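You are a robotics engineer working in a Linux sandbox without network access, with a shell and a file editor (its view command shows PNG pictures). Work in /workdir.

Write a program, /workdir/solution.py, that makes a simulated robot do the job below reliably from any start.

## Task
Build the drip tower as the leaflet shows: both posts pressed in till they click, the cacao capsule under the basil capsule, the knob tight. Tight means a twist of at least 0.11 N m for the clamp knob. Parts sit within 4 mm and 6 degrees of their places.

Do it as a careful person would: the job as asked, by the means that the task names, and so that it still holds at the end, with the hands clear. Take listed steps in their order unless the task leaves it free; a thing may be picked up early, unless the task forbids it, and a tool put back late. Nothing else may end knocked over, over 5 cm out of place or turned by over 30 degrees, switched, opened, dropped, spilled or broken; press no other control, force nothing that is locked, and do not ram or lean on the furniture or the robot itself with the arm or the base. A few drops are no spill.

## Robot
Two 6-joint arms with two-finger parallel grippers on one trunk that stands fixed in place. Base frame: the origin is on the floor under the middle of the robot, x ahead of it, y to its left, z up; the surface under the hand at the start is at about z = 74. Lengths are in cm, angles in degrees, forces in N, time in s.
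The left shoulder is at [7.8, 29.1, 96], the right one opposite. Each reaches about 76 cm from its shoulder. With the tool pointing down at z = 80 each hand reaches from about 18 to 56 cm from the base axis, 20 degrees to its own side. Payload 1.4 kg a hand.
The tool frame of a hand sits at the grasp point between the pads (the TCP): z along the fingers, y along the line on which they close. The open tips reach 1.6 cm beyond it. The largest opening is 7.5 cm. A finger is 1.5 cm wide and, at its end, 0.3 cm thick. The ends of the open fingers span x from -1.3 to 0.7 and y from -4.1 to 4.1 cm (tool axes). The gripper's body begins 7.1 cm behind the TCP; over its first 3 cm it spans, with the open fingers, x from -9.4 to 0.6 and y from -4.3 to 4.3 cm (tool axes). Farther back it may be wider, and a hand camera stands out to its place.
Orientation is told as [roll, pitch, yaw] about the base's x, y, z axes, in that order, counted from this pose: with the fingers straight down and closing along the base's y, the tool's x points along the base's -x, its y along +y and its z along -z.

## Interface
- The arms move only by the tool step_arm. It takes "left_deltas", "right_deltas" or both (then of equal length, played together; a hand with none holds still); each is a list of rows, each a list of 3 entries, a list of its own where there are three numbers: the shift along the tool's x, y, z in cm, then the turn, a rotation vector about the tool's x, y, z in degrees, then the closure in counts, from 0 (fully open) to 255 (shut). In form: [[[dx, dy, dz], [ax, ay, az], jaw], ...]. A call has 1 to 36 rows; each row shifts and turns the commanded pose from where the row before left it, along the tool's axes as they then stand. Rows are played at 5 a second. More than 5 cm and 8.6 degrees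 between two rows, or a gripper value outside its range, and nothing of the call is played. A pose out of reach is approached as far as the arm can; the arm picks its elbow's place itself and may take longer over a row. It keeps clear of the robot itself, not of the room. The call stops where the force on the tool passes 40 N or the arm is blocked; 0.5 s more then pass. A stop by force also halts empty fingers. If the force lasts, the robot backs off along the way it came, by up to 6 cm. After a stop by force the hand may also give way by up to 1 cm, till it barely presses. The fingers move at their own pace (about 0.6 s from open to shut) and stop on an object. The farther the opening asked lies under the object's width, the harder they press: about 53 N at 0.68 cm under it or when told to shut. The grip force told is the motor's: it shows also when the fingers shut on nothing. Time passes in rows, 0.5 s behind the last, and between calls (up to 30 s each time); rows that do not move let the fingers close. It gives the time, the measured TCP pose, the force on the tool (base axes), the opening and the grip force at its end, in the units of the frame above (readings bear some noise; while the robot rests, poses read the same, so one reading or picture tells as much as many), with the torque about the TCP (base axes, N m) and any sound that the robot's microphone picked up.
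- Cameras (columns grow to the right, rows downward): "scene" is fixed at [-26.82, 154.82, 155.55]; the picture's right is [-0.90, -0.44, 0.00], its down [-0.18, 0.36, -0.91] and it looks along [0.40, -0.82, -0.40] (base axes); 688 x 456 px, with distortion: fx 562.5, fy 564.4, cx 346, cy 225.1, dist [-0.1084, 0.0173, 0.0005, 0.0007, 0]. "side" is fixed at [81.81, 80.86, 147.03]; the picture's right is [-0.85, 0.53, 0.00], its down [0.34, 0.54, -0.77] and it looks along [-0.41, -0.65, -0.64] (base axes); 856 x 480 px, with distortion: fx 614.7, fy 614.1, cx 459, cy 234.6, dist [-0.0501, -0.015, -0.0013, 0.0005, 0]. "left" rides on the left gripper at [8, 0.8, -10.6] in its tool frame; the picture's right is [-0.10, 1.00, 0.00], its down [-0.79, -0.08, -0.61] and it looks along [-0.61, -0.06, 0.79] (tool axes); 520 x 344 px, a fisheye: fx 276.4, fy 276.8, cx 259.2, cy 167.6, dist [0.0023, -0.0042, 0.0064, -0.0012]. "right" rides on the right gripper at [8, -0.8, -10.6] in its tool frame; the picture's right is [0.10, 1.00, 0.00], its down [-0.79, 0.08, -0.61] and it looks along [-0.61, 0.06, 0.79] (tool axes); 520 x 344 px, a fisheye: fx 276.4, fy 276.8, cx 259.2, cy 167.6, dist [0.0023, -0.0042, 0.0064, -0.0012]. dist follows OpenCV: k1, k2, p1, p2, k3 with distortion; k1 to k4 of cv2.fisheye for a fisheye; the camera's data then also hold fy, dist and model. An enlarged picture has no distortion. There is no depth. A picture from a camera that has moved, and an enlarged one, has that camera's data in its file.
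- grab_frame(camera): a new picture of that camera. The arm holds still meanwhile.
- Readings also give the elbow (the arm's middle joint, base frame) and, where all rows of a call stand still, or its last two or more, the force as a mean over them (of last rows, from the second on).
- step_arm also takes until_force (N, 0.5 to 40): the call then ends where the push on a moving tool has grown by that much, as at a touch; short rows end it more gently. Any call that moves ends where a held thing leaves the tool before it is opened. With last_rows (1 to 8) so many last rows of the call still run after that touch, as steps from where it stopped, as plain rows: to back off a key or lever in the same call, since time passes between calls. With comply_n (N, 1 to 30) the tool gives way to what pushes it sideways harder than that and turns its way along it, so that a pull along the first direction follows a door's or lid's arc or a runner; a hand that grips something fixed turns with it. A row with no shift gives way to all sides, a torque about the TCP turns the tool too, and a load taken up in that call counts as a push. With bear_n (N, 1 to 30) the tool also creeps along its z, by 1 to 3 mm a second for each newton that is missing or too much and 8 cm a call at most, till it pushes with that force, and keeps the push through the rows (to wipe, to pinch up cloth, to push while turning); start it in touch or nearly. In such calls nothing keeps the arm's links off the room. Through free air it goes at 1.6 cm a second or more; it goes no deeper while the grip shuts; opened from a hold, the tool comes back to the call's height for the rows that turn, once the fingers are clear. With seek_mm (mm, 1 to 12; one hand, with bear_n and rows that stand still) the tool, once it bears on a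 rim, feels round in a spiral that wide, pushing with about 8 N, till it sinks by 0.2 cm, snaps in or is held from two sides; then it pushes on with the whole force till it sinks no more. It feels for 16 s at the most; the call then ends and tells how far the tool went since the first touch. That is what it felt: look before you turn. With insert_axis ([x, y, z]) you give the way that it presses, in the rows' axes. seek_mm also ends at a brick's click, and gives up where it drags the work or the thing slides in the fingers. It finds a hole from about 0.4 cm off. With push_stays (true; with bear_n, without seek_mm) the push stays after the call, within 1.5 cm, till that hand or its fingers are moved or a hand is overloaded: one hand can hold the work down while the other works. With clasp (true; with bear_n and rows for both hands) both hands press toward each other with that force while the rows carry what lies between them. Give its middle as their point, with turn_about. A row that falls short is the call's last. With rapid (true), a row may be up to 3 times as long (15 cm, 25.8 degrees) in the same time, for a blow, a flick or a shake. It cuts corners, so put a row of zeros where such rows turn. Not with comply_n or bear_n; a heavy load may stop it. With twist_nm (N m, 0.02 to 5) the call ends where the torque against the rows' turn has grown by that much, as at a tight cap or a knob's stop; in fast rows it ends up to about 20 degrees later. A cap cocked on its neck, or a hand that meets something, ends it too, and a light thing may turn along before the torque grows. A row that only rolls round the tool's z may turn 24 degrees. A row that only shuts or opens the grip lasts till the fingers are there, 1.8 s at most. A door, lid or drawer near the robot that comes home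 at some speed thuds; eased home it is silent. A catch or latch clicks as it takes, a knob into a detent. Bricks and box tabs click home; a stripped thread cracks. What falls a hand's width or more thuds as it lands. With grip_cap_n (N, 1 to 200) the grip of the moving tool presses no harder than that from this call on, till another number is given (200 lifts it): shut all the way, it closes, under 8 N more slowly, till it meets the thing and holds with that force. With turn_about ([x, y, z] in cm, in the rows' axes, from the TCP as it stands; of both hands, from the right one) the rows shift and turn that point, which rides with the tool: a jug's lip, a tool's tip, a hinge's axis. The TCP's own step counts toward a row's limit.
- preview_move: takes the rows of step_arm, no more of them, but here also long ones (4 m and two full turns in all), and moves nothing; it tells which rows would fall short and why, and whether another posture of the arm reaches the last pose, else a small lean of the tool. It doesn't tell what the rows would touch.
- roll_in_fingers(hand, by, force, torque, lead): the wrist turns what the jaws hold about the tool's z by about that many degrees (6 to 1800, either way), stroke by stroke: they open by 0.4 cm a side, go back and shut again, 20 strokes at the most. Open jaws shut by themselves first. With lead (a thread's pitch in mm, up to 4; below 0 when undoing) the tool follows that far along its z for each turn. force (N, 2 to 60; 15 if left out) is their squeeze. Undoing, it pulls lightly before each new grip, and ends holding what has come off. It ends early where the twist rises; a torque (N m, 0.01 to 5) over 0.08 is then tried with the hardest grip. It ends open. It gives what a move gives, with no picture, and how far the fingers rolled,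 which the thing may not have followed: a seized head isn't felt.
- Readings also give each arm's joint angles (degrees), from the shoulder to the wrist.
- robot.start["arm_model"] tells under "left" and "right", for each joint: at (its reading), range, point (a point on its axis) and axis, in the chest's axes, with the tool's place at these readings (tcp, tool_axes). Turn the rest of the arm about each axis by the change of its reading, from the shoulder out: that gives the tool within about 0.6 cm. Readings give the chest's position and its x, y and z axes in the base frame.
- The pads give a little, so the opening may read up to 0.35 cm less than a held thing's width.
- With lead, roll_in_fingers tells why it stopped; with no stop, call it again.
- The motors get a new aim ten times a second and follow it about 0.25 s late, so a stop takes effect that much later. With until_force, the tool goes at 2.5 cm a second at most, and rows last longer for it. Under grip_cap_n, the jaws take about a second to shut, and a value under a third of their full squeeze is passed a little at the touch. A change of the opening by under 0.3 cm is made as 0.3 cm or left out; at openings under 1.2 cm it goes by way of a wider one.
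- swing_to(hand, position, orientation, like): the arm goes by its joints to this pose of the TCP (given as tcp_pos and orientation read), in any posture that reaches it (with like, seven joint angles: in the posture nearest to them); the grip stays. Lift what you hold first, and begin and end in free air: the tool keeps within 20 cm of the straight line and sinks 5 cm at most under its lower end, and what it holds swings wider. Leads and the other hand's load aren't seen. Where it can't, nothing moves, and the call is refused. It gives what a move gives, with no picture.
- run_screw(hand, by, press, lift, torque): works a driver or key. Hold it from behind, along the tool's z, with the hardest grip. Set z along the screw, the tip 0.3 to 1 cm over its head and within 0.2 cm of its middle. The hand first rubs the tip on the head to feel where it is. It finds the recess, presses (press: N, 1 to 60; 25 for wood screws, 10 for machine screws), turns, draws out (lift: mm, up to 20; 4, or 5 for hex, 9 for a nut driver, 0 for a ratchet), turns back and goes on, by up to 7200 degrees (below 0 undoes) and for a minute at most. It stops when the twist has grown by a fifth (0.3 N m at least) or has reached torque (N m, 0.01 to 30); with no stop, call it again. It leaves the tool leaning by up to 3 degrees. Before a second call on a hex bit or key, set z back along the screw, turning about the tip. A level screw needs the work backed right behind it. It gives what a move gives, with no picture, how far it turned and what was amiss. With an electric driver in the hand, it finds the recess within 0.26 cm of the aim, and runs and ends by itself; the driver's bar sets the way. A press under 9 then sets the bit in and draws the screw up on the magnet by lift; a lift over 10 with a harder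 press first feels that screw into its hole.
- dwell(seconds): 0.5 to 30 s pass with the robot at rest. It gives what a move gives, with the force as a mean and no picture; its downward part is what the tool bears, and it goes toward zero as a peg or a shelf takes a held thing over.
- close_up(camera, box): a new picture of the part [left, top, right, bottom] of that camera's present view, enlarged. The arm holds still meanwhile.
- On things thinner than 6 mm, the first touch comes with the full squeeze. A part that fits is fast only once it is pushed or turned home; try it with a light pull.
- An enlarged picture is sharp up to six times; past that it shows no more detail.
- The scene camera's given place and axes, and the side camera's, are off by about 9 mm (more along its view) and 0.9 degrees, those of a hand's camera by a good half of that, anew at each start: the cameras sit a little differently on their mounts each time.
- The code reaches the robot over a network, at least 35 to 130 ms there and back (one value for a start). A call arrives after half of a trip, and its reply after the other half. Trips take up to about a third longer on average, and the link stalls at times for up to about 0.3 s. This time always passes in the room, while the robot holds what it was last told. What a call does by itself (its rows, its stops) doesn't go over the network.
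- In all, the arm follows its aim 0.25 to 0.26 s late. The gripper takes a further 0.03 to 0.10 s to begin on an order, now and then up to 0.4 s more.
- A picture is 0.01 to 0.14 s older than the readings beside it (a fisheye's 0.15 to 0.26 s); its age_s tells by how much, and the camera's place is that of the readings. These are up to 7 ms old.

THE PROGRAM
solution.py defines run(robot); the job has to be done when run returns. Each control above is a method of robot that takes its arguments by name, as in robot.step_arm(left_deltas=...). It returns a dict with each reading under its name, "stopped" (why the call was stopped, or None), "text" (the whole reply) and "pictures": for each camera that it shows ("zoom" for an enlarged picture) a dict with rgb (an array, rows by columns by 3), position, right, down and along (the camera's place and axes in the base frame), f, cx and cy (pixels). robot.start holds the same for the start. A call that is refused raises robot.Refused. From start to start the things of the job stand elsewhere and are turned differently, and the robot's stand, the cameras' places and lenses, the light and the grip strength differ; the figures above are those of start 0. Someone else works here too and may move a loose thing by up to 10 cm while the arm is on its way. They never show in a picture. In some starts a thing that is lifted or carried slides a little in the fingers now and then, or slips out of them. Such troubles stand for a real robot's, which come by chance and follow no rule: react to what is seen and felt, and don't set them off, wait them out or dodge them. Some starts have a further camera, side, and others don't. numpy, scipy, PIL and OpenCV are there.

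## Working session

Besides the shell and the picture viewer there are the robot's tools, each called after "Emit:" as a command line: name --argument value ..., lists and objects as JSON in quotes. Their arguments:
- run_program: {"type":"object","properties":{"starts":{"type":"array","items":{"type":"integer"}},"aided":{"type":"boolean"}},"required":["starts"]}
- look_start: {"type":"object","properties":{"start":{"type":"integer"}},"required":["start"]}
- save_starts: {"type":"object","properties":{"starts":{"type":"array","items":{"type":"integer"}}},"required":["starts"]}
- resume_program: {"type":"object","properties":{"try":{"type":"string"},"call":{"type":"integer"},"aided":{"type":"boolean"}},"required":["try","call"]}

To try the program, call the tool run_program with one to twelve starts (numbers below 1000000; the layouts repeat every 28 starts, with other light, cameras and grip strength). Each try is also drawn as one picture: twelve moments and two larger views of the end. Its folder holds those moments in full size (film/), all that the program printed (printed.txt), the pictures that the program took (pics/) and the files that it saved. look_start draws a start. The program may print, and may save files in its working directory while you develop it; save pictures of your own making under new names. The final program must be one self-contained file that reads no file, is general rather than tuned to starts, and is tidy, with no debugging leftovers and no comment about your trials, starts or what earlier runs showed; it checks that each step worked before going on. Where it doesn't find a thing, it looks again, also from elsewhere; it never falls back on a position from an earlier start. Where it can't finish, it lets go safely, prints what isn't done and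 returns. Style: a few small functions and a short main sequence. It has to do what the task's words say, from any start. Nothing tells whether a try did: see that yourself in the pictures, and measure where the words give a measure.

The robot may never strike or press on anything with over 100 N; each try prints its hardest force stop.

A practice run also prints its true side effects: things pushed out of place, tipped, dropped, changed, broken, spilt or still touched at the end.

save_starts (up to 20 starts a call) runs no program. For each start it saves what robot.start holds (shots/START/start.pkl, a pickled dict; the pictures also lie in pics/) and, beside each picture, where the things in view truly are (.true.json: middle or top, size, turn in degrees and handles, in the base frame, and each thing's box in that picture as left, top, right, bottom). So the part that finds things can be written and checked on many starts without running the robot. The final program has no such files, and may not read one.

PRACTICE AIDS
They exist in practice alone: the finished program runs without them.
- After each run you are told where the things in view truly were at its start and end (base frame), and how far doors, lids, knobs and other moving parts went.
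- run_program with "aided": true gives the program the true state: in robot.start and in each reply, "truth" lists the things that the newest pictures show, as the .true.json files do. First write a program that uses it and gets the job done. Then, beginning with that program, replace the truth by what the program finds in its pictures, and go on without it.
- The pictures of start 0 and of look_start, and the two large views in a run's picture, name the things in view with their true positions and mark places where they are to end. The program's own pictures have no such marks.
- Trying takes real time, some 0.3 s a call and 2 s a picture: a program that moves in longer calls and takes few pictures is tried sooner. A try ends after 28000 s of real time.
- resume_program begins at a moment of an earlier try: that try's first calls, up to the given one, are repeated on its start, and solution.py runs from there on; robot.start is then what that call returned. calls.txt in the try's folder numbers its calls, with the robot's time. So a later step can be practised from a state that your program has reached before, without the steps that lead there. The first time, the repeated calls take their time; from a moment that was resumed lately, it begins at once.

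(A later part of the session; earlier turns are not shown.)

Emit:
run_program --starts '[20,21,22,23,24,25,26,27,63]' --aided false

```text
start 20: the program ran to its end; ended at 1683 s after 1259 calls; force stops 0; side effects: none; picture: runs/025_start20/film.png
truly, at the start (base frame, cm): tower base middle [37.1, 27.8, 75.5], turned -173.0 degrees; small flask middle [41.7, 9.5, 77.2], turned 165.0 degrees; drip funnel middle [62.4, 35.5, 79.1], turned -99.0 degrees; small ring arm middle [30.9, -1.0, 74.8], turned -90.0 degrees; large ring arm middle [44.6, -5.3, 74.8], turned -99.0 degrees; infusion glass middle [65.6, 27.0, 77.4], turned -72.0 degrees; stem filter middle [38.1, 46.5, 77.6], turned 146.0 degrees; cacao capsule middle [67.5, 16.2, 75.1], turned 121.0 degrees; basil capsule middle [43.5, -19.3, 75.1], turned 24.0 degrees; drip spreader middle [25.3, 39.9, 74.8], turned 151.0 degrees; rum reservoir middle [57.0, 67.1, 77.3], turned 33.0 degrees; reservoir lid middle [46.8, 55.2, 74.8], turned 158.0 degrees; valve needle middle [54.7, -16.8, 78.5], turned -89.0 degrees; long post middle [54.4, -3.7, 84.0], turned -89.0 degrees; short post middle [54.5, -10.2, 83.0], turned -89.0 degrees; clamp knob middle [62.8, -11.5, 75.3], turned 91.0 degrees
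truly, at the end (base frame, cm): tower base middle [38.8, -1.8, 75.5], turned -178.0 degrees; small flask middle [35.4, -2.0, 79.6], turned 157.0 degrees; drip funnel middle [35.4, -2.0, 83.5], turned -148.0 degrees; small ring arm middle [38.6, -1.7, 89.3], turned -179.0 degrees; large ring arm middle [41.9, -43.8, 74.8], turned -180.0 degrees; infusion glass middle [95.8, 44.2, 74.2], turned -135.0 degrees; stem filter middle [38.1, 46.5, 77.6], turned 146.0 degrees; cacao capsule middle [67.5, 16.2, 75.1], turned 121.0 degrees; basil capsule middle [43.5, -19.3, 75.1], turned 24.0 degrees; drip spreader middle [25.3, 39.9, 74.8], turned 151.0 degrees; rum reservoir middle [57.0, 67.1, 77.3], turned 33.0 degrees; reservoir lid middle [46.8, 55.2, 74.8], turned 158.0 degrees; valve needle middle [54.7, -16.8, 78.5], turned -89.0 degrees; long post middle [43.7, -1.6, 82.5], turned -89.0 degrees; short post middle [43.7, -1.6, 94.7], turned -88.0 degrees; clamp knob middle [62.8, -11.5, 75.3], turned 91.0 degrees
small flask: stopped in row 7 (left hand): the held thing left the tool; the commanded pose is now the measured one
infusion glass: stopped in row 6 (left hand): the held thing left the tool; the commanded pose is now the measured one
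infusion glass: the infusion glass cannot be found
infusion glass: the infusion glass is not where it was
infusion glass: the infusion glass cannot be found
infusion glass: the infusion glass cannot be found
infusion glass: the infusion glass cannot be found
infusion glass: the infusion glass cannot be found
infusion glass: the infusion glass cannot be found
infusion glass: the infusion glass cannot be found
ended: Trouble('the infusion glass could not be built in')
5 built; calls 1259 wall 3051 cpu 466 MB 389

start 21: the program ran to its end; ended at 1870 s after 1157 calls; force stops 0; side effects: none; picture: runs/025_start21/film.png
truly, at the start (base frame, cm): tower base middle [58.0, 2.7, 75.5], turned -54.0 degrees; small flask middle [32.6, 27.5, 77.2], turned -53.0 degrees; drip funnel middle [56.7, 20.9, 79.1], turned -91.0 degrees; small ring arm middle [41.6, -23.2, 74.8], turned 6.0 degrees; large ring arm middle [36.2, 3.1, 74.8], turned -137.0 degrees; infusion glass middle [66.8, 41.8, 77.4], turned -176.0 degrees; stem filter middle [45.2, 19.0, 77.6], turned -141.0 degrees; cacao capsule middle [49.2, -35.0, 75.1], turned -73.0 degrees; basil capsule middle [30.9, -35.7, 75.1], turned 27.0 degrees; drip spreader middle [45.3, 37.4, 74.8], turned 53.0 degrees; rum reservoir middle [65.4, 20.8, 77.7], turned -128.0 degrees; reservoir lid middle [45.9, 50.9, 74.8], turned 50.0 degrees; valve needle middle [65.6, -28.9, 78.5], turned -88.0 degrees; long post middle [65.1, -15.8, 84.0], turned -88.0 degrees; short post middle [65.3, -22.3, 83.0], turned -88.0 degrees; clamp knob middle [37.4, -43.9, 75.3], turned 74.0 degrees
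truly, at the end (base frame, cm): tower base middle [39.8, -3.9, 75.5], turned -171.0 degrees; small flask middle [36.4, -4.4, 79.6], turned -105.0 degrees; drip funnel middle [36.5, -4.4, 83.5], turned -127.0 degrees; small ring arm middle [39.6, -3.9, 89.3], turned -171.0 degrees; large ring arm middle [39.5, -3.8, 99.3], turned -172.0 degrees; infusion glass middle [36.4, -4.5, 89.5], turned 117.0 degrees; stem filter middle [36.4, -4.6, 91.0], turned -179.0 degrees; cacao capsule middle [36.5, -4.5, 88.9], turned -38.0 degrees; basil capsule middle [36.5, -4.5, 91.0], turned 110.0 degrees; drip spreader middle [36.3, -4.5, 93.1], turned -10.0 degrees; rum reservoir middle [36.4, -4.2, 100.0], turned -165.0 degrees; reservoir lid middle [36.5, -4.3, 103.9], turned -32.0 degrees; valve needle middle [36.4, -4.3, 102.3], turned -50.0 degrees; long post middle [44.8, -3.1, 82.5], turned -81.0 degrees; short post middle [44.8, -3.1, 94.7], turned -82.0 degrees; clamp knob middle [44.8, -3.1, 101.4], turned 124.0 degrees
small flask: the tower base is not where it was
small flask: the tower base is not where it was
finished
15 built; calls 1157 wall 2366 cpu 137 MB 406

start 22: the program ran to its end; ended at 1611 s after 1059 calls; force stops 0; side effects: none; picture: runs/025_start22/film.png
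truly, at the start (base frame, cm): tower base middle [54.2, 6.2, 75.5], turned 139.0 degrees; small flask middle [40.9, 25.8, 77.2], turned 7.0 degrees; drip funnel middle [57.2, 22.7, 79.1], turned -90.0 degrees; small ring arm middle [30.8, 13.3, 74.8], turned -84.0 degrees; large ring arm middle [70.5, -27.2, 74.8], turned 53.0 degrees; infusion glass middle [28.2, 29.2, 77.4], turned 38.0 degrees; stem filter middle [44.4, 36.8, 77.6], turned -11.0 degrees; cacao capsule middle [47.6, -12.4, 75.1], turned 179.0 degrees; basil capsule middle [46.2, -38.7, 75.1], turned 15.0 degrees; drip spreader middle [32.4, 39.6, 74.8], turned 18.0 degrees; rum reservoir middle [34.5, 48.3, 77.7], turned -100.0 degrees; reservoir lid middle [46.7, 45.8, 74.8], turned -94.0 degrees; valve needle middle [58.2, -22.6, 78.5], turned -90.0 degrees; long post middle [58.2, -9.5, 84.0], turned -90.0 degrees; short post middle [58.2, -16.0, 83.0], turned -90.0 degrees; clamp knob middle [27.2, -1.6, 75.3], turned -20.0 degrees
truly, at the end (base frame, cm): tower base middle [38.0, -2.7, 75.5], turned -167.0 degrees; small flask middle [34.7, -3.4, 79.6], turned -39.0 degrees; drip funnel middle [34.8, -3.5, 83.5], turned -139.0 degrees; small ring arm middle [37.8, -2.8, 89.3], turned -167.0 degrees; large ring arm middle [37.7, -2.8, 99.3], turned -167.0 degrees; infusion glass middle [34.7, -3.5, 89.5], turned -25.0 degrees; stem filter middle [34.6, -3.5, 91.0], turned -75.0 degrees; cacao capsule middle [34.7, -3.5, 88.9], turned -167.0 degrees; basil capsule middle [34.5, -3.5, 91.0], turned 78.0 degrees; drip spreader middle [34.7, -3.5, 93.1], turned -72.0 degrees; rum reservoir middle [34.6, -3.4, 100.0], turned 168.0 degrees; reservoir lid middle [34.6, -3.4, 103.9], turned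 -171.0 degrees; valve needle middle [34.7, -3.3, 102.3], turned -47.0 degrees; long post middle [42.9, -1.6, 82.5], turned -77.0 degrees; short post middle [42.9, -1.6, 94.7], turned -77.0 degrees; clamp knob middle [42.9, -1.6, 101.4], turned -69.0 degrees
finished
15 built; calls 1059 wall 2162 cpu 117 MB 393

start 23: the program ran to its end; ended at 1629 s after 1071 calls; force stops 0; side effects: none; picture: runs/025_start23/film.png
truly, at the start (base frame, cm): tower base middle [52.9, -2.0, 75.5], turned -92.0 degrees; small flask middle [38.8, 11.8, 77.2], turned 156.0 degrees; drip funnel middle [64.5, 20.1, 79.1], turned -73.0 degrees; small ring arm middle [41.0, -18.5, 74.8], turned -12.0 degrees; large ring arm middle [68.0, -4.3, 74.8], turned 66.0 degrees; infusion glass middle [36.6, 39.0, 77.4], turned -150.0 degrees; stem filter middle [42.1, -7.9, 77.6], turned 162.0 degrees; cacao capsule middle [53.2, -33.6, 75.1], turned 95.0 degrees; basil capsule middle [53.3, -43.5, 75.1], turned -10.0 degrees; drip spreader middle [44.8, 24.4, 74.8], turned 82.0 degrees; rum reservoir middle [50.3, 44.8, 77.7], turned 163.0 degrees; reservoir lid middle [48.3, 37.3, 74.8], turned 152.0 degrees; valve needle middle [67.5, -32.1, 78.5], turned -109.0 degrees; long post middle [71.8, -19.7, 84.0], turned -109.0 degrees; short post middle [69.6, -25.9, 83.0], turned -109.0 degrees; clamp knob middle [41.7, -32.2, 75.3], turned 129.0 degrees
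truly, at the end (base frame, cm): tower base middle [37.6, -4.1, 75.5], turned -170.0 degrees; small flask middle [34.1, -4.8, 79.6], turned 136.0 degrees; drip funnel middle [34.1, -4.8, 83.5], turned -110.0 degrees; small ring arm middle [37.4, -4.0, 89.2], turned -171.0 degrees; large ring arm middle [68.0, -4.3, 74.8], turned 66.0 degrees; infusion glass middle [34.1, -4.7, 89.4], turned 142.0 degrees; stem filter middle [33.9, -4.7, 90.8], turned 165.0 degrees; cacao capsule middle [34.0, -4.7, 88.8], turned 143.0 degrees; basil capsule middle [34.0, -4.7, 90.9], turned 42.0 degrees; drip spreader middle [44.8, 24.4, 74.8], turned 82.0 degrees; rum reservoir middle [50.3, 44.8, 77.7], turned 163.0 degrees; reservoir lid middle [48.3, 37.3, 74.8], turned 152.0 degrees; valve needle middle [67.3, -31.9, 78.5], turned -107.0 degrees; long post middle [42.5, -3.2, 82.5], turned -81.0 degrees; short post middle [42.5, -3.2, 94.7], turned -81.0 degrees; clamp knob middle [41.7, -32.2, 75.3], turned 129.0 degrees
basil capsule: the basil capsule does not go in
basil capsule: the basil capsule does not go in
basil capsule: the basil capsule is not where it was
basil capsule: the basil capsule is not where it was
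basil capsule: the basil capsule is not where it was
basil capsule: the basil capsule is not where it was
basil capsule: the basil capsule is not where it was
basil capsule: the basil capsule is not where it was
basil capsule: the basil capsule is not where it was
ended: Trouble('the basil capsule could not be built in')
8 built; calls 1071 wall 2201 cpu 124 MB 387

start 24: the program ran to its end; ended at 1024 s after 746 calls; force stops 0; side effects: none; picture: runs/025_start24/film.png
truly, at the start (base frame, cm): tower base middle [51.1, 11.4, 75.5], turned 92.0 degrees; small flask middle [28.4, 18.1, 77.2], turned -41.0 degrees; drip funnel middle [51.0, 33.8, 79.1], turned -96.0 degrees; small ring arm middle [32.9, -31.5, 74.8], turned -144.0 degrees; large ring arm middle [33.3, 3.2, 74.8], turned -68.0 degrees; infusion glass middle [58.9, 35.2, 77.4], turned -88.0 degrees; stem filter middle [34.3, 27.7, 77.6], turned -143.0 degrees; cacao capsule middle [60.8, -10.4, 75.1], turned -124.0 degrees; basil capsule middle [61.4, -20.6, 75.1], turned -35.0 degrees; drip spreader middle [30.0, 41.7, 74.8], turned 41.0 degrees; rum reservoir middle [45.8, 59.1, 77.7], turned 68.0 degrees; reservoir lid middle [72.3, 38.1, 74.8], turned -88.0 degrees; valve needle middle [53.2, -17.6, 78.5], turned -90.0 degrees; long post middle [53.2, -4.5, 84.0], turned -90.0 degrees; short post middle [53.2, -11.0, 83.0], turned -90.0 degrees; clamp knob middle [23.7, -11.4, 75.3], turned 14.0 degrees
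truly, at the end (base frame, cm): tower base middle [36.8, -1.4, 75.5], turned 173.0 degrees; small flask middle [33.4, -1.1, 79.6], turned -63.0 degrees; drip funnel middle [33.4, -1.1, 83.5], turned -156.0 degrees; small ring arm middle [36.6, -1.4, 89.3], turned 174.0 degrees; large ring arm middle [36.3, -16.4, 74.8], turned -175.0 degrees; infusion glass middle [33.4, -1.2, 89.5], turned -152.0 degrees; stem filter middle [33.4, -1.2, 91.0], turned 168.0 degrees; cacao capsule middle [33.3, -1.2, 88.9], turned -69.0 degrees; basil capsule middle [33.3, -1.1, 91.0], turned 14.0 degrees; drip spreader middle [30.0, 41.7, 74.8], turned 41.0 degrees; rum reservoir middle [45.8, 59.1, 77.7], turned 68.0 degrees; reservoir lid middle [72.3, 38.1, 74.8], turned -88.0 degrees; valve needle middle [53.2, -17.6, 78.5], turned -90.0 degrees; long post middle [41.8, -2.0, 82.5], turned -96.0 degrees; short post middle [41.8, -2.0, 94.7], turned -96.0 degrees; clamp knob middle [23.7, -11.4, 75.3], turned 14.0 degrees
basil capsule: the basil capsule is not where it was
basil capsule: the basil capsule is not where it was
basil capsule: the basil capsule is not where it was
basil capsule: the basil capsule is not where it was
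basil capsule: the basil capsule is not where it was
basil capsule: the basil capsule is not where it was
basil capsule: the basil capsule is not where it was
basil capsule: the basil capsule is not where it was
basil capsule: the basil capsule is not where it was
ended: Trouble('the basil capsule could not be built in')
8 built; calls 746 wall 1225 cpu 93 MB 392

start 25: the program ran to its end; ended at 1849 s after 1188 calls; force stops 0; side effects: none; picture: runs/025_start25/film.png
truly, at the start (base frame, cm): tower base middle [47.3, 2.5, 75.5], turned -92.0 degrees; small flask middle [32.5, 24.4, 77.2], turned 161.0 degrees; drip funnel middle [59.5, 25.8, 79.1], turned -85.0 degrees; small ring arm middle [33.1, -1.4, 74.8], turned -61.0 degrees; large ring arm middle [39.9, -23.1, 74.8], turned -52.0 degrees; infusion glass middle [47.5, 28.3, 77.4], turned 134.0 degrees; stem filter middle [36.1, 13.2, 77.6], turned -174.0 degrees; cacao capsule middle [67.3, -2.0, 75.1], turned 21.0 degrees; basil capsule middle [60.9, -41.9, 75.1], turned 3.0 degrees; drip spreader middle [39.3, 48.1, 74.8], turned -61.0 degrees; rum reservoir middle [49.2, 51.9, 77.7], turned -150.0 degrees; reservoir lid middle [61.2, 7.5, 74.8], turned 71.0 degrees; valve needle middle [54.7, -26.0, 78.5], turned -126.0 degrees; long post middle [62.4, -15.4, 84.0], turned -126.0 degrees; short post middle [58.6, -20.6, 83.0], turned -126.0 degrees; clamp knob middle [34.2, -35.7, 75.3], turned 58.0 degrees
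truly, at the end (base frame, cm): tower base middle [39.8, -3.8, 75.5], turned -171.0 degrees; small flask middle [36.4, -4.4, 79.6], turned 141.0 degrees; drip funnel middle [36.5, -4.4, 83.5], turned -141.0 degrees; small ring arm middle [39.6, -3.8, 89.2], turned -171.0 degrees; large ring arm middle [39.4, -3.8, 99.3], turned -171.0 degrees; infusion glass middle [36.4, -4.4, 89.4], turned 82.0 degrees; stem filter middle [36.3, -4.4, 90.9], turned 178.0 degrees; cacao capsule middle [36.5, -4.4, 88.8], turned 30.0 degrees; basil capsule middle [36.3, -4.3, 91.0], turned 56.0 degrees; drip spreader middle [36.4, -4.4, 93.1], turned -141.0 degrees; rum reservoir middle [36.3, -4.2, 100.0], turned 130.0 degrees; reservoir lid middle [36.3, -4.2, 103.9], turned 35.0 degrees; valve needle middle [36.3, -4.2, 102.3], turned -81.0 degrees; long post middle [44.7, -3.0, 82.5], turned -81.0 degrees; short post middle [44.7, -3.0, 94.7], turned -81.0 degrees; clamp knob middle [44.7, -3.0, 101.4], turned 115.0 degrees
finished
15 built; calls 1188 wall 2395 cpu 94 MB 399

start 26: the program ran to its end; ended at 1740 s after 1051 calls; force stops 0; side effects: none; picture: runs/025_start26/film.png
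truly, at the start (base frame, cm): tower base middle [58.3, 1.8, 75.5], turned 166.0 degrees; small flask middle [30.4, 24.8, 77.2], turned -40.0 degrees; drip funnel middle [56.1, 20.5, 79.1], turned -90.0 degrees; small ring arm middle [34.8, -0.5, 74.8], turned -81.0 degrees; large ring arm middle [48.3, -19.8, 74.8], turned -83.0 degrees; infusion glass middle [37.5, 46.8, 77.4], turned -4.0 degrees; stem filter middle [28.2, 35.1, 77.6], turned 86.0 degrees; cacao capsule middle [39.0, -16.6, 75.1], turned 139.0 degrees; basil capsule middle [54.2, -43.9, 75.1], turned -59.0 degrees; drip spreader middle [45.2, 19.5, 74.8], turned 126.0 degrees; rum reservoir middle [67.6, 18.7, 77.7], turned 17.0 degrees; reservoir lid middle [73.5, 37.0, 74.8], turned -68.0 degrees; valve needle middle [60.7, -24.2, 78.5], turned -93.0 degrees; long post middle [61.4, -11.1, 84.0], turned -93.0 degrees; short post middle [61.1, -17.6, 83.0], turned -93.0 degrees; clamp knob middle [34.3, -33.8, 75.3], turned 79.0 degrees
truly, at the end (base frame, cm): tower base middle [39.7, -3.1, 75.5], turned -179.0 degrees; small flask middle [36.1, -3.3, 79.6], turned -67.0 degrees; drip funnel middle [36.1, -3.3, 83.5], turned -119.0 degrees; small ring arm middle [39.5, -3.1, 89.3], turned -179.0 degrees; large ring arm middle [39.4, -3.0, 99.3], turned -179.0 degrees; infusion glass middle [36.2, -3.2, 89.5], turned -92.0 degrees; stem filter middle [36.1, -3.2, 91.0], turned 15.0 degrees; cacao capsule middle [36.2, -3.2, 88.9], turned 166.0 degrees; basil capsule middle [36.2, -3.2, 91.0], turned -12.0 degrees; drip spreader middle [36.1, -3.2, 93.1], turned 96.0 degrees; rum reservoir middle [36.2, -3.0, 100.0], turned -14.0 degrees; reservoir lid middle [36.2, -3.0, 103.9], turned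 -121.0 degrees; valve needle middle [36.3, -3.0, 102.3], turned -43.0 degrees; long post middle [44.7, -3.0, 82.5], turned -89.0 degrees; short post middle [44.7, -3.0, 94.7], turned -89.0 degrees; clamp knob middle [44.7, -3.0, 101.4], turned 137.0 degrees
finished
15 built; calls 1051 wall 2230 cpu 88 MB 381

start 27: the program ran to its end; ended at 2173 s after 1460 calls; force stops 0; side effects: none; picture: runs/025_start27/film.png
truly, at the start (base frame, cm): tower base middle [38.5, -2.5, 75.5], turned 152.0 degrees; small flask middle [34.2, 14.1, 77.2], turned -145.0 degrees; drip funnel middle [56.9, 18.1, 79.1], turned -85.0 degrees; small ring arm middle [31.9, -24.5, 74.8], turned 65.0 degrees; large ring arm middle [57.4, -3.7, 74.8], turned 91.0 degrees; infusion glass middle [62.2, 42.7, 77.4], turned -59.0 degrees; stem filter middle [44.5, 14.3, 77.6], turned -91.0 degrees; cacao capsule middle [49.3, -49.4, 75.1], turned -72.0 degrees; basil capsule middle [68.0, -29.6, 75.1], turned -135.0 degrees; drip spreader middle [38.4, 46.3, 74.8], turned -91.0 degrees; rum reservoir middle [42.0, 33.0, 77.7], turned 57.0 degrees; reservoir lid middle [27.8, 28.9, 74.8], turned 131.0 degrees; valve needle middle [49.0, -33.3, 78.5], turned -78.0 degrees; long post middle [46.2, -20.5, 84.0], turned -78.0 degrees; short post middle [47.6, -26.8, 83.0], turned -78.0 degrees; clamp knob middle [46.4, -40.6, 75.3], turned 140.0 degrees
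truly, at the end (base frame, cm): tower base middle [39.4, -3.9, 75.5], turned 175.0 degrees; small flask middle [35.8, -3.5, 79.6], turned -164.0 degrees; drip funnel middle [35.9, -3.5, 83.5], turned -124.0 degrees; small ring arm middle [39.2, -4.0, 89.3], turned 176.0 degrees; large ring arm middle [39.0, -4.0, 99.3], turned 176.0 degrees; infusion glass middle [35.9, -3.8, 89.5], turned -124.0 degrees; stem filter middle [35.9, -3.8, 91.0], turned -113.0 degrees; cacao capsule middle [35.8, -3.7, 88.9], turned -18.0 degrees; basil capsule middle [35.9, -3.7, 91.0], turned -81.0 degrees; drip spreader middle [35.9, -3.9, 93.1], turned -157.0 degrees; rum reservoir middle [36.0, -3.8, 100.0], turned 8.0 degrees; reservoir lid middle [36.0, -3.8, 103.9], turned 96.0 degrees; valve needle middle [35.9, -3.9, 102.3], turned -34.0 degrees; long post middle [44.4, -4.3, 82.5], turned -94.0 degrees; short post middle [44.4, -4.3, 94.7], turned -93.0 degrees; clamp knob middle [44.4, -4.3, 101.4], turned 159.0 degrees
small ring arm: there is no free way for the left arm
small ring arm: there is no free way for the left arm
infusion glass: the infusion glass cannot be found
infusion glass: the infusion glass cannot be found
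infusion glass: the infusion glass cannot be found
finished
15 built; calls 1460 wall 2820 cpu 325 MB 413

start 63: the program ran to its end; ended at 1449 s after 876 calls; force stops 4, the hardest at 106 N; side effects: none; picture: runs/025_start63/film.png
truly, at the start (base frame, cm): tower base middle [70.7, 6.0, 75.5], turned -88.0 degrees; small flask middle [35.9, 9.4, 77.2], turned -19.0 degrees; drip funnel middle [55.4, 29.1, 79.1], turned -108.0 degrees; small ring arm middle [49.7, 0.7, 74.8], turned -10.0 degrees; large ring arm middle [45.9, -21.1, 74.8], turned -100.0 degrees; infusion glass middle [71.8, 37.1, 77.4], turned 64.0 degrees; stem filter middle [50.1, 12.2, 77.6], turned 89.0 degrees; cacao capsule middle [36.8, -33.2, 75.1], turned 93.0 degrees; basil capsule middle [32.4, -10.6, 75.1], turned -124.0 degrees; drip spreader middle [35.5, 20.6, 74.8], turned -91.0 degrees; rum reservoir middle [37.1, 29.9, 77.7], turned 102.0 degrees; reservoir lid middle [44.5, 27.5, 74.8], turned -67.0 degrees; valve needle middle [61.7, -24.7, 78.5], turned -100.0 degrees; long post middle [64.0, -11.8, 84.0], turned -100.0 degrees; short post middle [62.8, -18.2, 83.0], turned -100.0 degrees; clamp knob middle [44.1, -34.9, 75.3], turned 151.0 degrees
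truly, at the end (base frame, cm): tower base middle [70.3, 6.1, 75.5], turned -90.0 degrees; small flask middle [35.9, 9.4, 77.2], turned -19.0 degrees; drip funnel middle [55.4, 29.1, 79.1], turned -108.0 degrees; small ring arm middle [39.5, 42.8, 74.8], turned -180.0 degrees; large ring arm middle [45.9, -21.1, 74.8], turned -100.0 degrees; infusion glass middle [71.8, 37.1, 77.4], turned 64.0 degrees; stem filter middle [49.5, 12.6, 77.6], turned 88.0 degrees; cacao capsule middle [36.8, -33.2, 75.1], turned 93.0 degrees; basil capsule middle [33.4, -19.8, 75.1], turned -139.0 degrees; drip spreader middle [35.5, 20.6, 74.8], turned -91.0 degrees; rum reservoir middle [37.1, 29.9, 77.7], turned 102.0 degrees; reservoir lid middle [44.5, 27.5, 74.8], turned -67.0 degrees; valve needle middle [61.7, -24.7, 78.5], turned -100.0 degrees; long post middle [64.0, -11.8, 84.0], turned -100.0 degrees; short post middle [62.8, -18.2, 83.0], turned -100.0 degrees; clamp knob middle [44.1, -34.9, 75.3], turned 151.0 degrees
small flask: stopped in row 11 (left hand): the force on the tool passed its limit at 41 N (the readings are from after the stop); the commanded pose is now the measured one
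small flask: stopped in row 11 (left hand): the force on the tool passed its limit at 58 N (the readings are from after the stop); the commanded pose is now the measured one
small flask: stopped in row 11 (left hand): the force on the tool passed its limit at 47 N (the readings are from after the stop); the commanded pose is now the measured one
small flask: stopped in row 12 (left hand): the force on the tool passed its limit at 106 N (the readings are from after the stop); the commanded pose is now the measured one
ended: Trouble('the small flask could not be built in')
0 built; calls 876 wall 1174 cpu 99 MB 387
```

```bash
cd /workdir
cat dev/lg; grep -n -v "look " runs/025_start63/log.txt | cut -c1-220 | sed -n 1,150p
```

```text
#!/bin/bash
# lg RUN [from] [to]: the trace without tracebacks
grep -E '^ *[0-9]+ ' /workdir/runs/$1/log.txt | grep -v "TEXT \['stops" | awk -v a=${2:-0} -v b=${3:-99999} '$1>=a&&$1<=b' | sed -E 's/ +/ /g; s/\[ /[/g; s/ \]/]/g; s/\b0\./\./g' | cut -c1-${W:-190}
1:   0  survey_all
2:  94  missing [] leaning []
3:  94  advance small flask
4:  94   set_aside basil capsule
5:  94    take basil capsule right tilt10 cost1.1
9: 106     held w 4.27 f 13.9 [ 0.05  0.04  0.17  0.52 -0.2  -0.19]
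10: 106    put_down right
12: 114       push [ 0.01 -0.04  0.27 -0.1  -0.11  0.02] F [0.5, -0.6, 7.1] w 4.27 z 76.26 foot [ 33.95 -19.97  73.93] lean 0.2
13: 114      lowered to -0.07 [-0.05  0.03] 
14: 114     let_go right 4.27
16: 120  advance small flask
17: 120   set_aside small ring arm
18: 120    take small ring arm left tilt5 cost4.3
22: 134     held w 0.83 f 35.6 [-0.25  0.53  0.03  0.19  0.13 -5.01]
23: 134    put_down left
25: 143       push [-0.18 -0.07  0.27  0.17 -0.47  0.2 ] F [-1.3, 0.8, 2.3] w 0.83 z 75.79 foot [45.01 42.95 74.07] lean 0.5
26: 143      lowered to 0.07 [-0.18 -0.05] 
27: 143     let_go left 0.83
29: 149  advance small flask
30: 149   pull_nearer tower base
32: 154     push [-0.07  0.03 -0.02 -0.39 -0.18 -0.01] F [-8.9, 3.7, 4.5] w 0.0 z 77.76 
33: 155     push [-0.42 -0.48 -0.28  1.37 -0.59 -0.15] F [10.7, -4.7, -0.7] w 0.0 z 77.94 
34: 156     push [-0.19 -0.42 -0.35  1.18 -0.5  -0.08] F [6.1, -2.6, 1.9] w 0.0 z 77.82 
35: 157     push [-0.19 -0.47 -0.39  1.18 -0.57 -0.01] F [10.2, -4.5, 2.2] w 0.0 z 77.83 
36: 158     push [-0.24 -0.48 -0.6   1.68 -0.53  0.05] F [8.8, -3.4, 2.3] w 0.0 z 77.68 
37: 159      !! Stopped stopped in row 2 (left hand): the arm was blocked (hand on something outside); the commanded pose is now the measured one
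38: 160      !! Stopped stopped in row 11 (left hand): the arm was blocked (hand on something outside); the commanded pose is now the measured one
39: 161      !! Stopped stopped in row 12 (left hand): the arm was blocked (hand on something outside); the commanded pose is now the measured one
40: 162      !! Stopped stopped in row 12 (left hand): the arm was blocked (hand on something outside); the commanded pose is now the measured one
41: 163      !! Stopped stopped in row 12 (left hand): the arm was blocked (hand on something outside); the commanded pose is now the measured one
42: 164      !! Stopped stopped in row 12 (left hand): the arm was blocked (hand on something outside); the commanded pose is now the measured one
43: 165      !! Stopped stopped in row 12 (left hand): the arm was blocked (hand on something outside); the commanded pose is now the measured one
45: 171  advance small flask
46: 171   pull_nearer tower base
48: 176     push [ 0.29  0.13  0.13 -0.23  0.65  0.24] F [-2.5, 0.9, 3.9] w 0.0 z 77.80 
49: 177     push [ 0.05 -0.43 -0.25  1.5  -0.13 -0.06] F [10.9, -4.3, -0.1] w 0.0 z 77.90 
50: 178     push [ 0.01 -0.44 -0.29  1.54  0.06 -0.29] F [6.1, -2.9, 1.2] w 0.0 z 77.88 
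51: 179     push [-0.03 -0.6  -0.28  2.51 -0.06 -0.08] F [8.4, -3.2, 1.9] w 0.0 z 78.01 
52: 180     push [-0.05 -0.48 -0.26  1.92 -0.1  -0.14] F [-2.1, 2.7, 3.8] w 0.0 z 77.95 
53: 181     push [-0.15 -0.6  -0.1   1.82 -0.24 -0.27] F [-1.8, 0.6, 6.0] w 0.0 z 78.15 
54: 182      !! Stopped stopped in row 2 (left hand): the arm was blocked (hand on something outside); the commanded pose is now the measured one
55: 183      !! Stopped stopped in row 10 (left hand): the arm was blocked (hand on something outside); the commanded pose is now the measured one
56: 184      !! Stopped stopped in row 11 (left hand): the arm was blocked (hand on something outside); the commanded pose is now the measured one
57: 185      !! Stopped stopped in row 11 (left hand): the arm was blocked (hand on something outside); the commanded pose is now the measured one
58: 186      !! Stopped stopped in row 12 (left hand): the arm was blocked (hand on something outside); the commanded pose is now the measured one
59: 187      !! Stopped stopped in row 11 (left hand): the arm was blocked (hand on something outside); the commanded pose is now the measured one
61: 193  advance small flask
62: 193   pull_nearer tower base
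64: 198     push [ 0.24  0.19  0.12 -0.38  0.24  0.12] F [-4.2, 2.1, 5.3] w 0.0 z 77.78 
65: 199     push [ 0.09 -0.37 -0.28  1.39 -0.11 -0.08] F [7.2, -3.3, 1.3] w 0.0 z 77.86 
66: 200     push [-0.02 -0.39 -0.36  1.59 -0.21 -0.28] F [-3.0, 2.1, 3.1] w 0.0 z 77.82 
67: 201     push [-0.07 -0.59 -0.28  1.97 -0.45 -0.34] F [8.5, -3.0, 0.9] w 0.0 z 78.02 
68: 202     push [-0.11 -0.55 -0.3   1.9  -0.32 -0.49] F [4.4, -2.2, 2.2] w 0.0 z 77.99 
69: 203      !! Stopped stopped in row 2 (left hand): the arm was blocked (hand on something outside); the commanded pose is now the measured one
70: 204      !! Stopped stopped in row 10 (left hand): the arm was blocked (hand on something outside); the commanded pose is now the measured one
71: 205      !! Stopped stopped in row 10 (left hand): the arm was blocked (hand on something outside); the commanded pose is now the measured one
72: 206      !! Stopped stopped in row 12 (left hand): the arm was blocked (hand on something outside); the commanded pose is now the measured one
73: 207      !! Stopped stopped in row 11 (left hand): the arm was blocked (hand on something outside); the commanded pose is now the measured one
74: 208      !! Stopped stopped in row 11 (left hand): the arm was blocked (hand on something outside); the commanded pose is now the measured one
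75: 209      !! Stopped stopped in row 12 (left hand): the arm was blocked (hand on something outside); the commanded pose is now the measured one
77: 215  advance small flask
78: 215   pull_nearer tower base
80: 220     push [ 0.25  0.18  0.09 -0.06  0.41 -0.11] F [-0.5, 0.4, 4.4] w 0.0 z 77.77 
81: 221     push [ 0.1  -0.33 -0.25  1.9  -0.01 -0.23] F [6.5, -2.4, 1.9] w 0.0 z 77.86 
82: 222     push [ 0.05 -0.45 -0.22  2.   -0.11 -0.44] F [7.7, -2.7, 0.7] w 0.0 z 77.97 
83: 223     push [-0.05 -0.64 -0.21  2.49 -0.2  -0.37] F [11.2, -5.3, -0.3] w 0.0 z 78.12 
84: 224     push [-0.1  -0.7  -0.18  2.29 -0.34 -0.5 ] F [11.2, -4.6, -0.2] w 0.0 z 78.18 
85: 225     push [-0.1  -0.55 -0.04  1.78 -0.44 -0.35] F [4.9, -2.4, 4.0] w 0.0 z 78.19 
86: 226      !! Stopped stopped in row 2 (left hand): the arm was blocked (hand on something outside); the commanded pose is now the measured one
87: 227      !! Stopped stopped in row 10 (left hand): the arm was blocked (hand on something outside); the commanded pose is now the measured one
88: 228      !! Stopped stopped in row 10 (left hand): the arm was blocked (hand on something outside); the commanded pose is now the measured one
89: 229      !! Stopped stopped in row 11 (left hand): the arm was blocked (hand on something outside); the commanded pose is now the measured one
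90: 230     push [ 1.27  3.31 -0.73 -6.15  1.88  1.2 ] F [2.5, -1.2, 7.0] w 0.0 z 75.32 
92: 236  advance small flask
93: 236   pull_nearer tower base
95: 241     push [ 0.25  0.22  0.11 -0.37  0.44  0.02] F [-4.3, 2.2, 4.1] w 0.0 z 77.77 
96: 242     push [-0.   -0.26 -0.18  1.6   0.08 -0.17] F [9.0, -4.5, -0.4] w 0.0 z 77.88 
97: 243     push [-0.01 -0.46 -0.3   2.07 -0.23 -0.16] F [7.4, -3.3, 0.7] w 0.0 z 77.93 
98: 244     push [-0.04 -0.59 -0.22  2.09 -0.18 -0.37] F [6.8, -1.9, 0.6] w 0.0 z 78.08 
99: 245     push [-0.08 -0.69 -0.25  2.   -0.18 -0.51] F [6.8, -3.6, 1.5] w 0.0 z 78.13 
100: 246     push [-0.07 -0.59 -0.04  1.6  -0.23 -0.44] F [5.8, -1.9, 3.1] w 0.0 z 78.22 
101: 247     push [-0.03 -0.54 -0.03  0.91 -0.1  -0.23] F [7.2, -2.8, 5.2] w 0.0 z 78.18 
102: 248      !! Stopped stopped in row 1 (left hand): the arm was blocked (hand on something outside); the commanded pose is now the measured one
103: 249      !! Stopped stopped in row 10 (left hand): the arm was blocked (hand on something outside); the commanded pose is now the measured one
104: 250      !! Stopped stopped in row 11 (left hand): the arm was blocked (hand on something outside); the commanded pose is now the measured one
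105: 251      !! Stopped stopped in row 12 (left hand): the arm was blocked (hand on something outside); the commanded pose is now the measured one
106: 252      !! Stopped stopped in row 11 (left hand): the arm was blocked (hand on something outside); the commanded pose is now the measured one
108: 258  advance small flask
109: 258   pull_nearer tower base
111: 263     push [ 0.18  0.13  0.04 -0.66  0.55  0.08] F [-3.1, 1.4, 4.7] w 0.0 z 77.79 
112: 264     push [-0.02 -0.41 -0.33  1.29  0.12 -0.04] F [7.6, -5.0, 0.4] w 0.0 z 77.88 
113: 265     push [ 0.05 -0.35 -0.4   1.29  0.04 -0.11] F [1.8, -1.1, 1.5] w 0.0 z 77.78 
114: 266     push [-0.06 -0.57 -0.4   2.09 -0.17 -0.38] F [4.1, -1.9, 0.8] w 0.0 z 77.95 
115: 267     push [-0.07 -0.51 -0.37  2.08 -0.15 -0.1 ] F [8.3, -2.4, 2.5] w 0.0 z 77.93 
116: 268      !! Stopped stopped in row 2 (left hand): the arm was blocked (hand on something outside); the commanded pose is now the measured one
117: 269      !! Stopped stopped in row 10 (left hand): the arm was blocked (hand on something outside); the commanded pose is now the measured one
118: 270      !! Stopped stopped in row 11 (left hand): the arm was blocked (hand on something outside); the commanded pose is now the measured one
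119: 271      !! Stopped stopped in row 11 (left hand): the arm was blocked (hand on something outside); the commanded pose is now the measured one
120: 272      !! Stopped stopped in row 12 (left hand): the arm was blocked (hand on something outside); the commanded pose is now the measured one
121: 273      !! Stopped stopped in row 13 (left hand): the arm was blocked (hand on something outside); the commanded pose is now the measured one
122: 274      !! Stopped stopped in row 13 (left hand): the arm was blocked (hand on something outside); the commanded pose is now the measured one
124: 280  advance small flask
125: 280   pull_nearer tower base
127: 285     push [ 0.31  0.23  0.14 -0.48  0.29 -0.11] F [-1.0, -0.2, 3.0] w 0.0 z 77.79 
128: 286     push [ 0.15 -0.23 -0.18  1.08 -0.03 -0.17] F [5.9, -2.5, 1.2] w 0.0 z 77.85 
129: 287     push [-0.03 -0.51 -0.28  2.07 -0.24 -0.3 ] F [7.4, -2.6, 0.2] w 0.0 z 77.99 
130: 288     push [-0.09 -0.51 -0.29  2.16 -0.32 -0.23] F [-2.9, 2.0, 4.2] w 0.0 z 77.99 
131: 289     push [-0.12 -0.68 -0.23  2.43 -0.62 -0.22] F [7.5, -2.3, 2.1] w 0.0 z 78.15 
132: 290     push [-0.07 -0.56  0.    1.79 -0.32 -0.51] F [5.2, -1.1, 4.3] w 0.0 z 78.23 
133: 291     push [ 0.11 -0.27  0.13  0.89 -0.32 -0.3 ] F [-1.4, 1.0, 5.8] w 0.0 z 78.11 
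134: 292     push [ 0.08 -0.42  0.12  1.3  -0.19 -0.03] F [5.2, -1.9, 4.5] w 0.0 z 78.21 
135: 293     push [ 0.15 -0.32  0.21  1.21 -0.18  0.11] F [4.3, -1.1, 4.5] w 0.0 z 78.20 
136: 294     push [ 1.25  3.21 -0.6  -5.23  1.56 -0.12] F [-3.6, 1.3, 5.4] w 0.0 z 75.45 
138: 300  advance small flask
139: 300   pull_nearer tower base
141: 305     push [ 0.25  0.19  0.09 -0.7   0.33  0.31] F [-1.7, 0.9, 4.3] w 0.0 z 77.78 
142: 306     push [ 0.03 -0.33 -0.31  1.16 -0.1   0.05] F [7.4, -2.9, 1.1] w 0.0 z 77.83 
143: 307     push [ 0.06 -0.36 -0.37  1.16 -0.18 -0.02] F [-1.3, 1.7, 2.5] w 0.0 z 77.80 
144: 308     push [-0.08 -0.55 -0.38  1.65 -0.43 -0.22] F [-1.2, 1.6, 2.6] w 0.0 z 77.94 
145: 309     push [-0.13 -0.53 -0.33  1.96 -0.31 -0.23] F [-0.4, 0.7, 4.6] w 0.0 z 77.97 
146: 310     push [-0.13 -0.61 -0.13  1.47 -0.27 -0.09] F [7.4, -1.2, 2.8] w 0.0 z 78.17 
147: 311     push [ 0.02 -0.39  0.14  0.67 -0.2   0.19] F [7.0, -3.5, 3.5] w 0.0 z 78.21 
148: 312      !! Stopped stopped in row 1 (left hand): the arm was blocked (hand on something outside); the commanded pose is now the measured one
149: 313      !! Stopped stopped in row 11 (left hand): the arm was blocked (hand on something outside); the commanded pose is now the measured one
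150: 314      !! Stopped stopped in row 10 (left hand): the arm was blocked (hand on something outside); the commanded pose is now the measured one
151: 315      !! Stopped stopped in row 11 (left hand): the force on the tool passed its limit at 41 N (the readings are from after the stop); the commanded pose is now the measured one
152: 315  clear_hands
153: 316   let_go left 0.00
154: 320  advance small flask
155: 320   pull_nearer tower base
157: 325     push [ 0.1   0.27  0.15 -0.68  0.48  0.3 ] F [-2.8, 1.4, 3.5] w 0.0 z 77.80 
158: 326     push [-0.15 -0.23 -0.17  1.08  0.06  0.18] F [8.3, -4.5, 1.0] w 0.0 z 77.90 
159: 327     push [-0.21 -0.45 -0.37  1.58 -0.07 -0.16] F [11.1, -5.0, -0.5] w 0.0 z 77.91 
160: 328     push [-0.21 -0.41 -0.33  1.47 -0.2  -0.16] F [-2.5, 1.6, 4.2] w 0.0 z 77.91 
161: 329     push [-0.21 -0.56 -0.3   2.05 -0.37 -0.01] F [6.8, -2.8, 3.0] w 0.0 z 78.04 
162: 330     push [-0.25 -0.48 -0.36  1.85 -0.36 -0.01] F [7.0, -2.3, 2.3] w 0.0 z 77.94 
163: 331      !! Stopped stopped in row 2 (left hand): the arm was blocked (hand on something outside); the commanded pose is now the measured one
164: 332      !! Stopped stopped in row 11 (left hand): the arm was blocked (hand on something outside); the commanded pose is now the measured one
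165: 333      !! Stopped stopped in row 12 (left hand): the arm was blocked (hand on something outside); the commanded pose is now the measured one
166: 334      !! Stopped stopped in row 12 (left hand): the arm was blocked (hand on something outside); the commanded pose is now the measured one
167: 335      !! Stopped stopped in row 12 (left hand): the arm was blocked (hand on something outside); the commanded pose is now the measured one
168: 336     push [ 1.15  3.52 -0.81 -6.45  1.91  1.33] F [-1.7, 0.3, 9.7] w 0.0 z 75.19 
170: 342  advance small flask
171: 342   pull_nearer tower base
173: 347     push [ 0.32  0.23  0.13 -0.79  0.48  0.44] F [-3.4, 1.9, 4.4] w 0.0 z 77.79 
174: 348     push [ 0.1  -0.38 -0.27  1.07 -0.02  0.11] F [10.8, -4.6, -0.7] w 0.0 z 77.88 
175: 349     push [-0.03 -0.41 -0.36  1.68 -0.08 -0.17] F [5.4, -3.0, 0.7] w 0.0 z 77.85 
176: 350     push [-0.08 -0.54 -0.29  1.98 -0.19 -0.37] F [6.2, -1.2, 0.1] w 0.0 z 78.01 
177: 351     push [-0.08 -0.51 -0.27  1.95 -0.46 -0.22] F [-0.3, 0.9, 2.9] w 0.0 z 78.01 
178: 352     push [-0.05 -0.51  0.09  1.48 -0.13  0.04] F [7.8, -2.5, 3.8] w 0.0 z 78.27 
```

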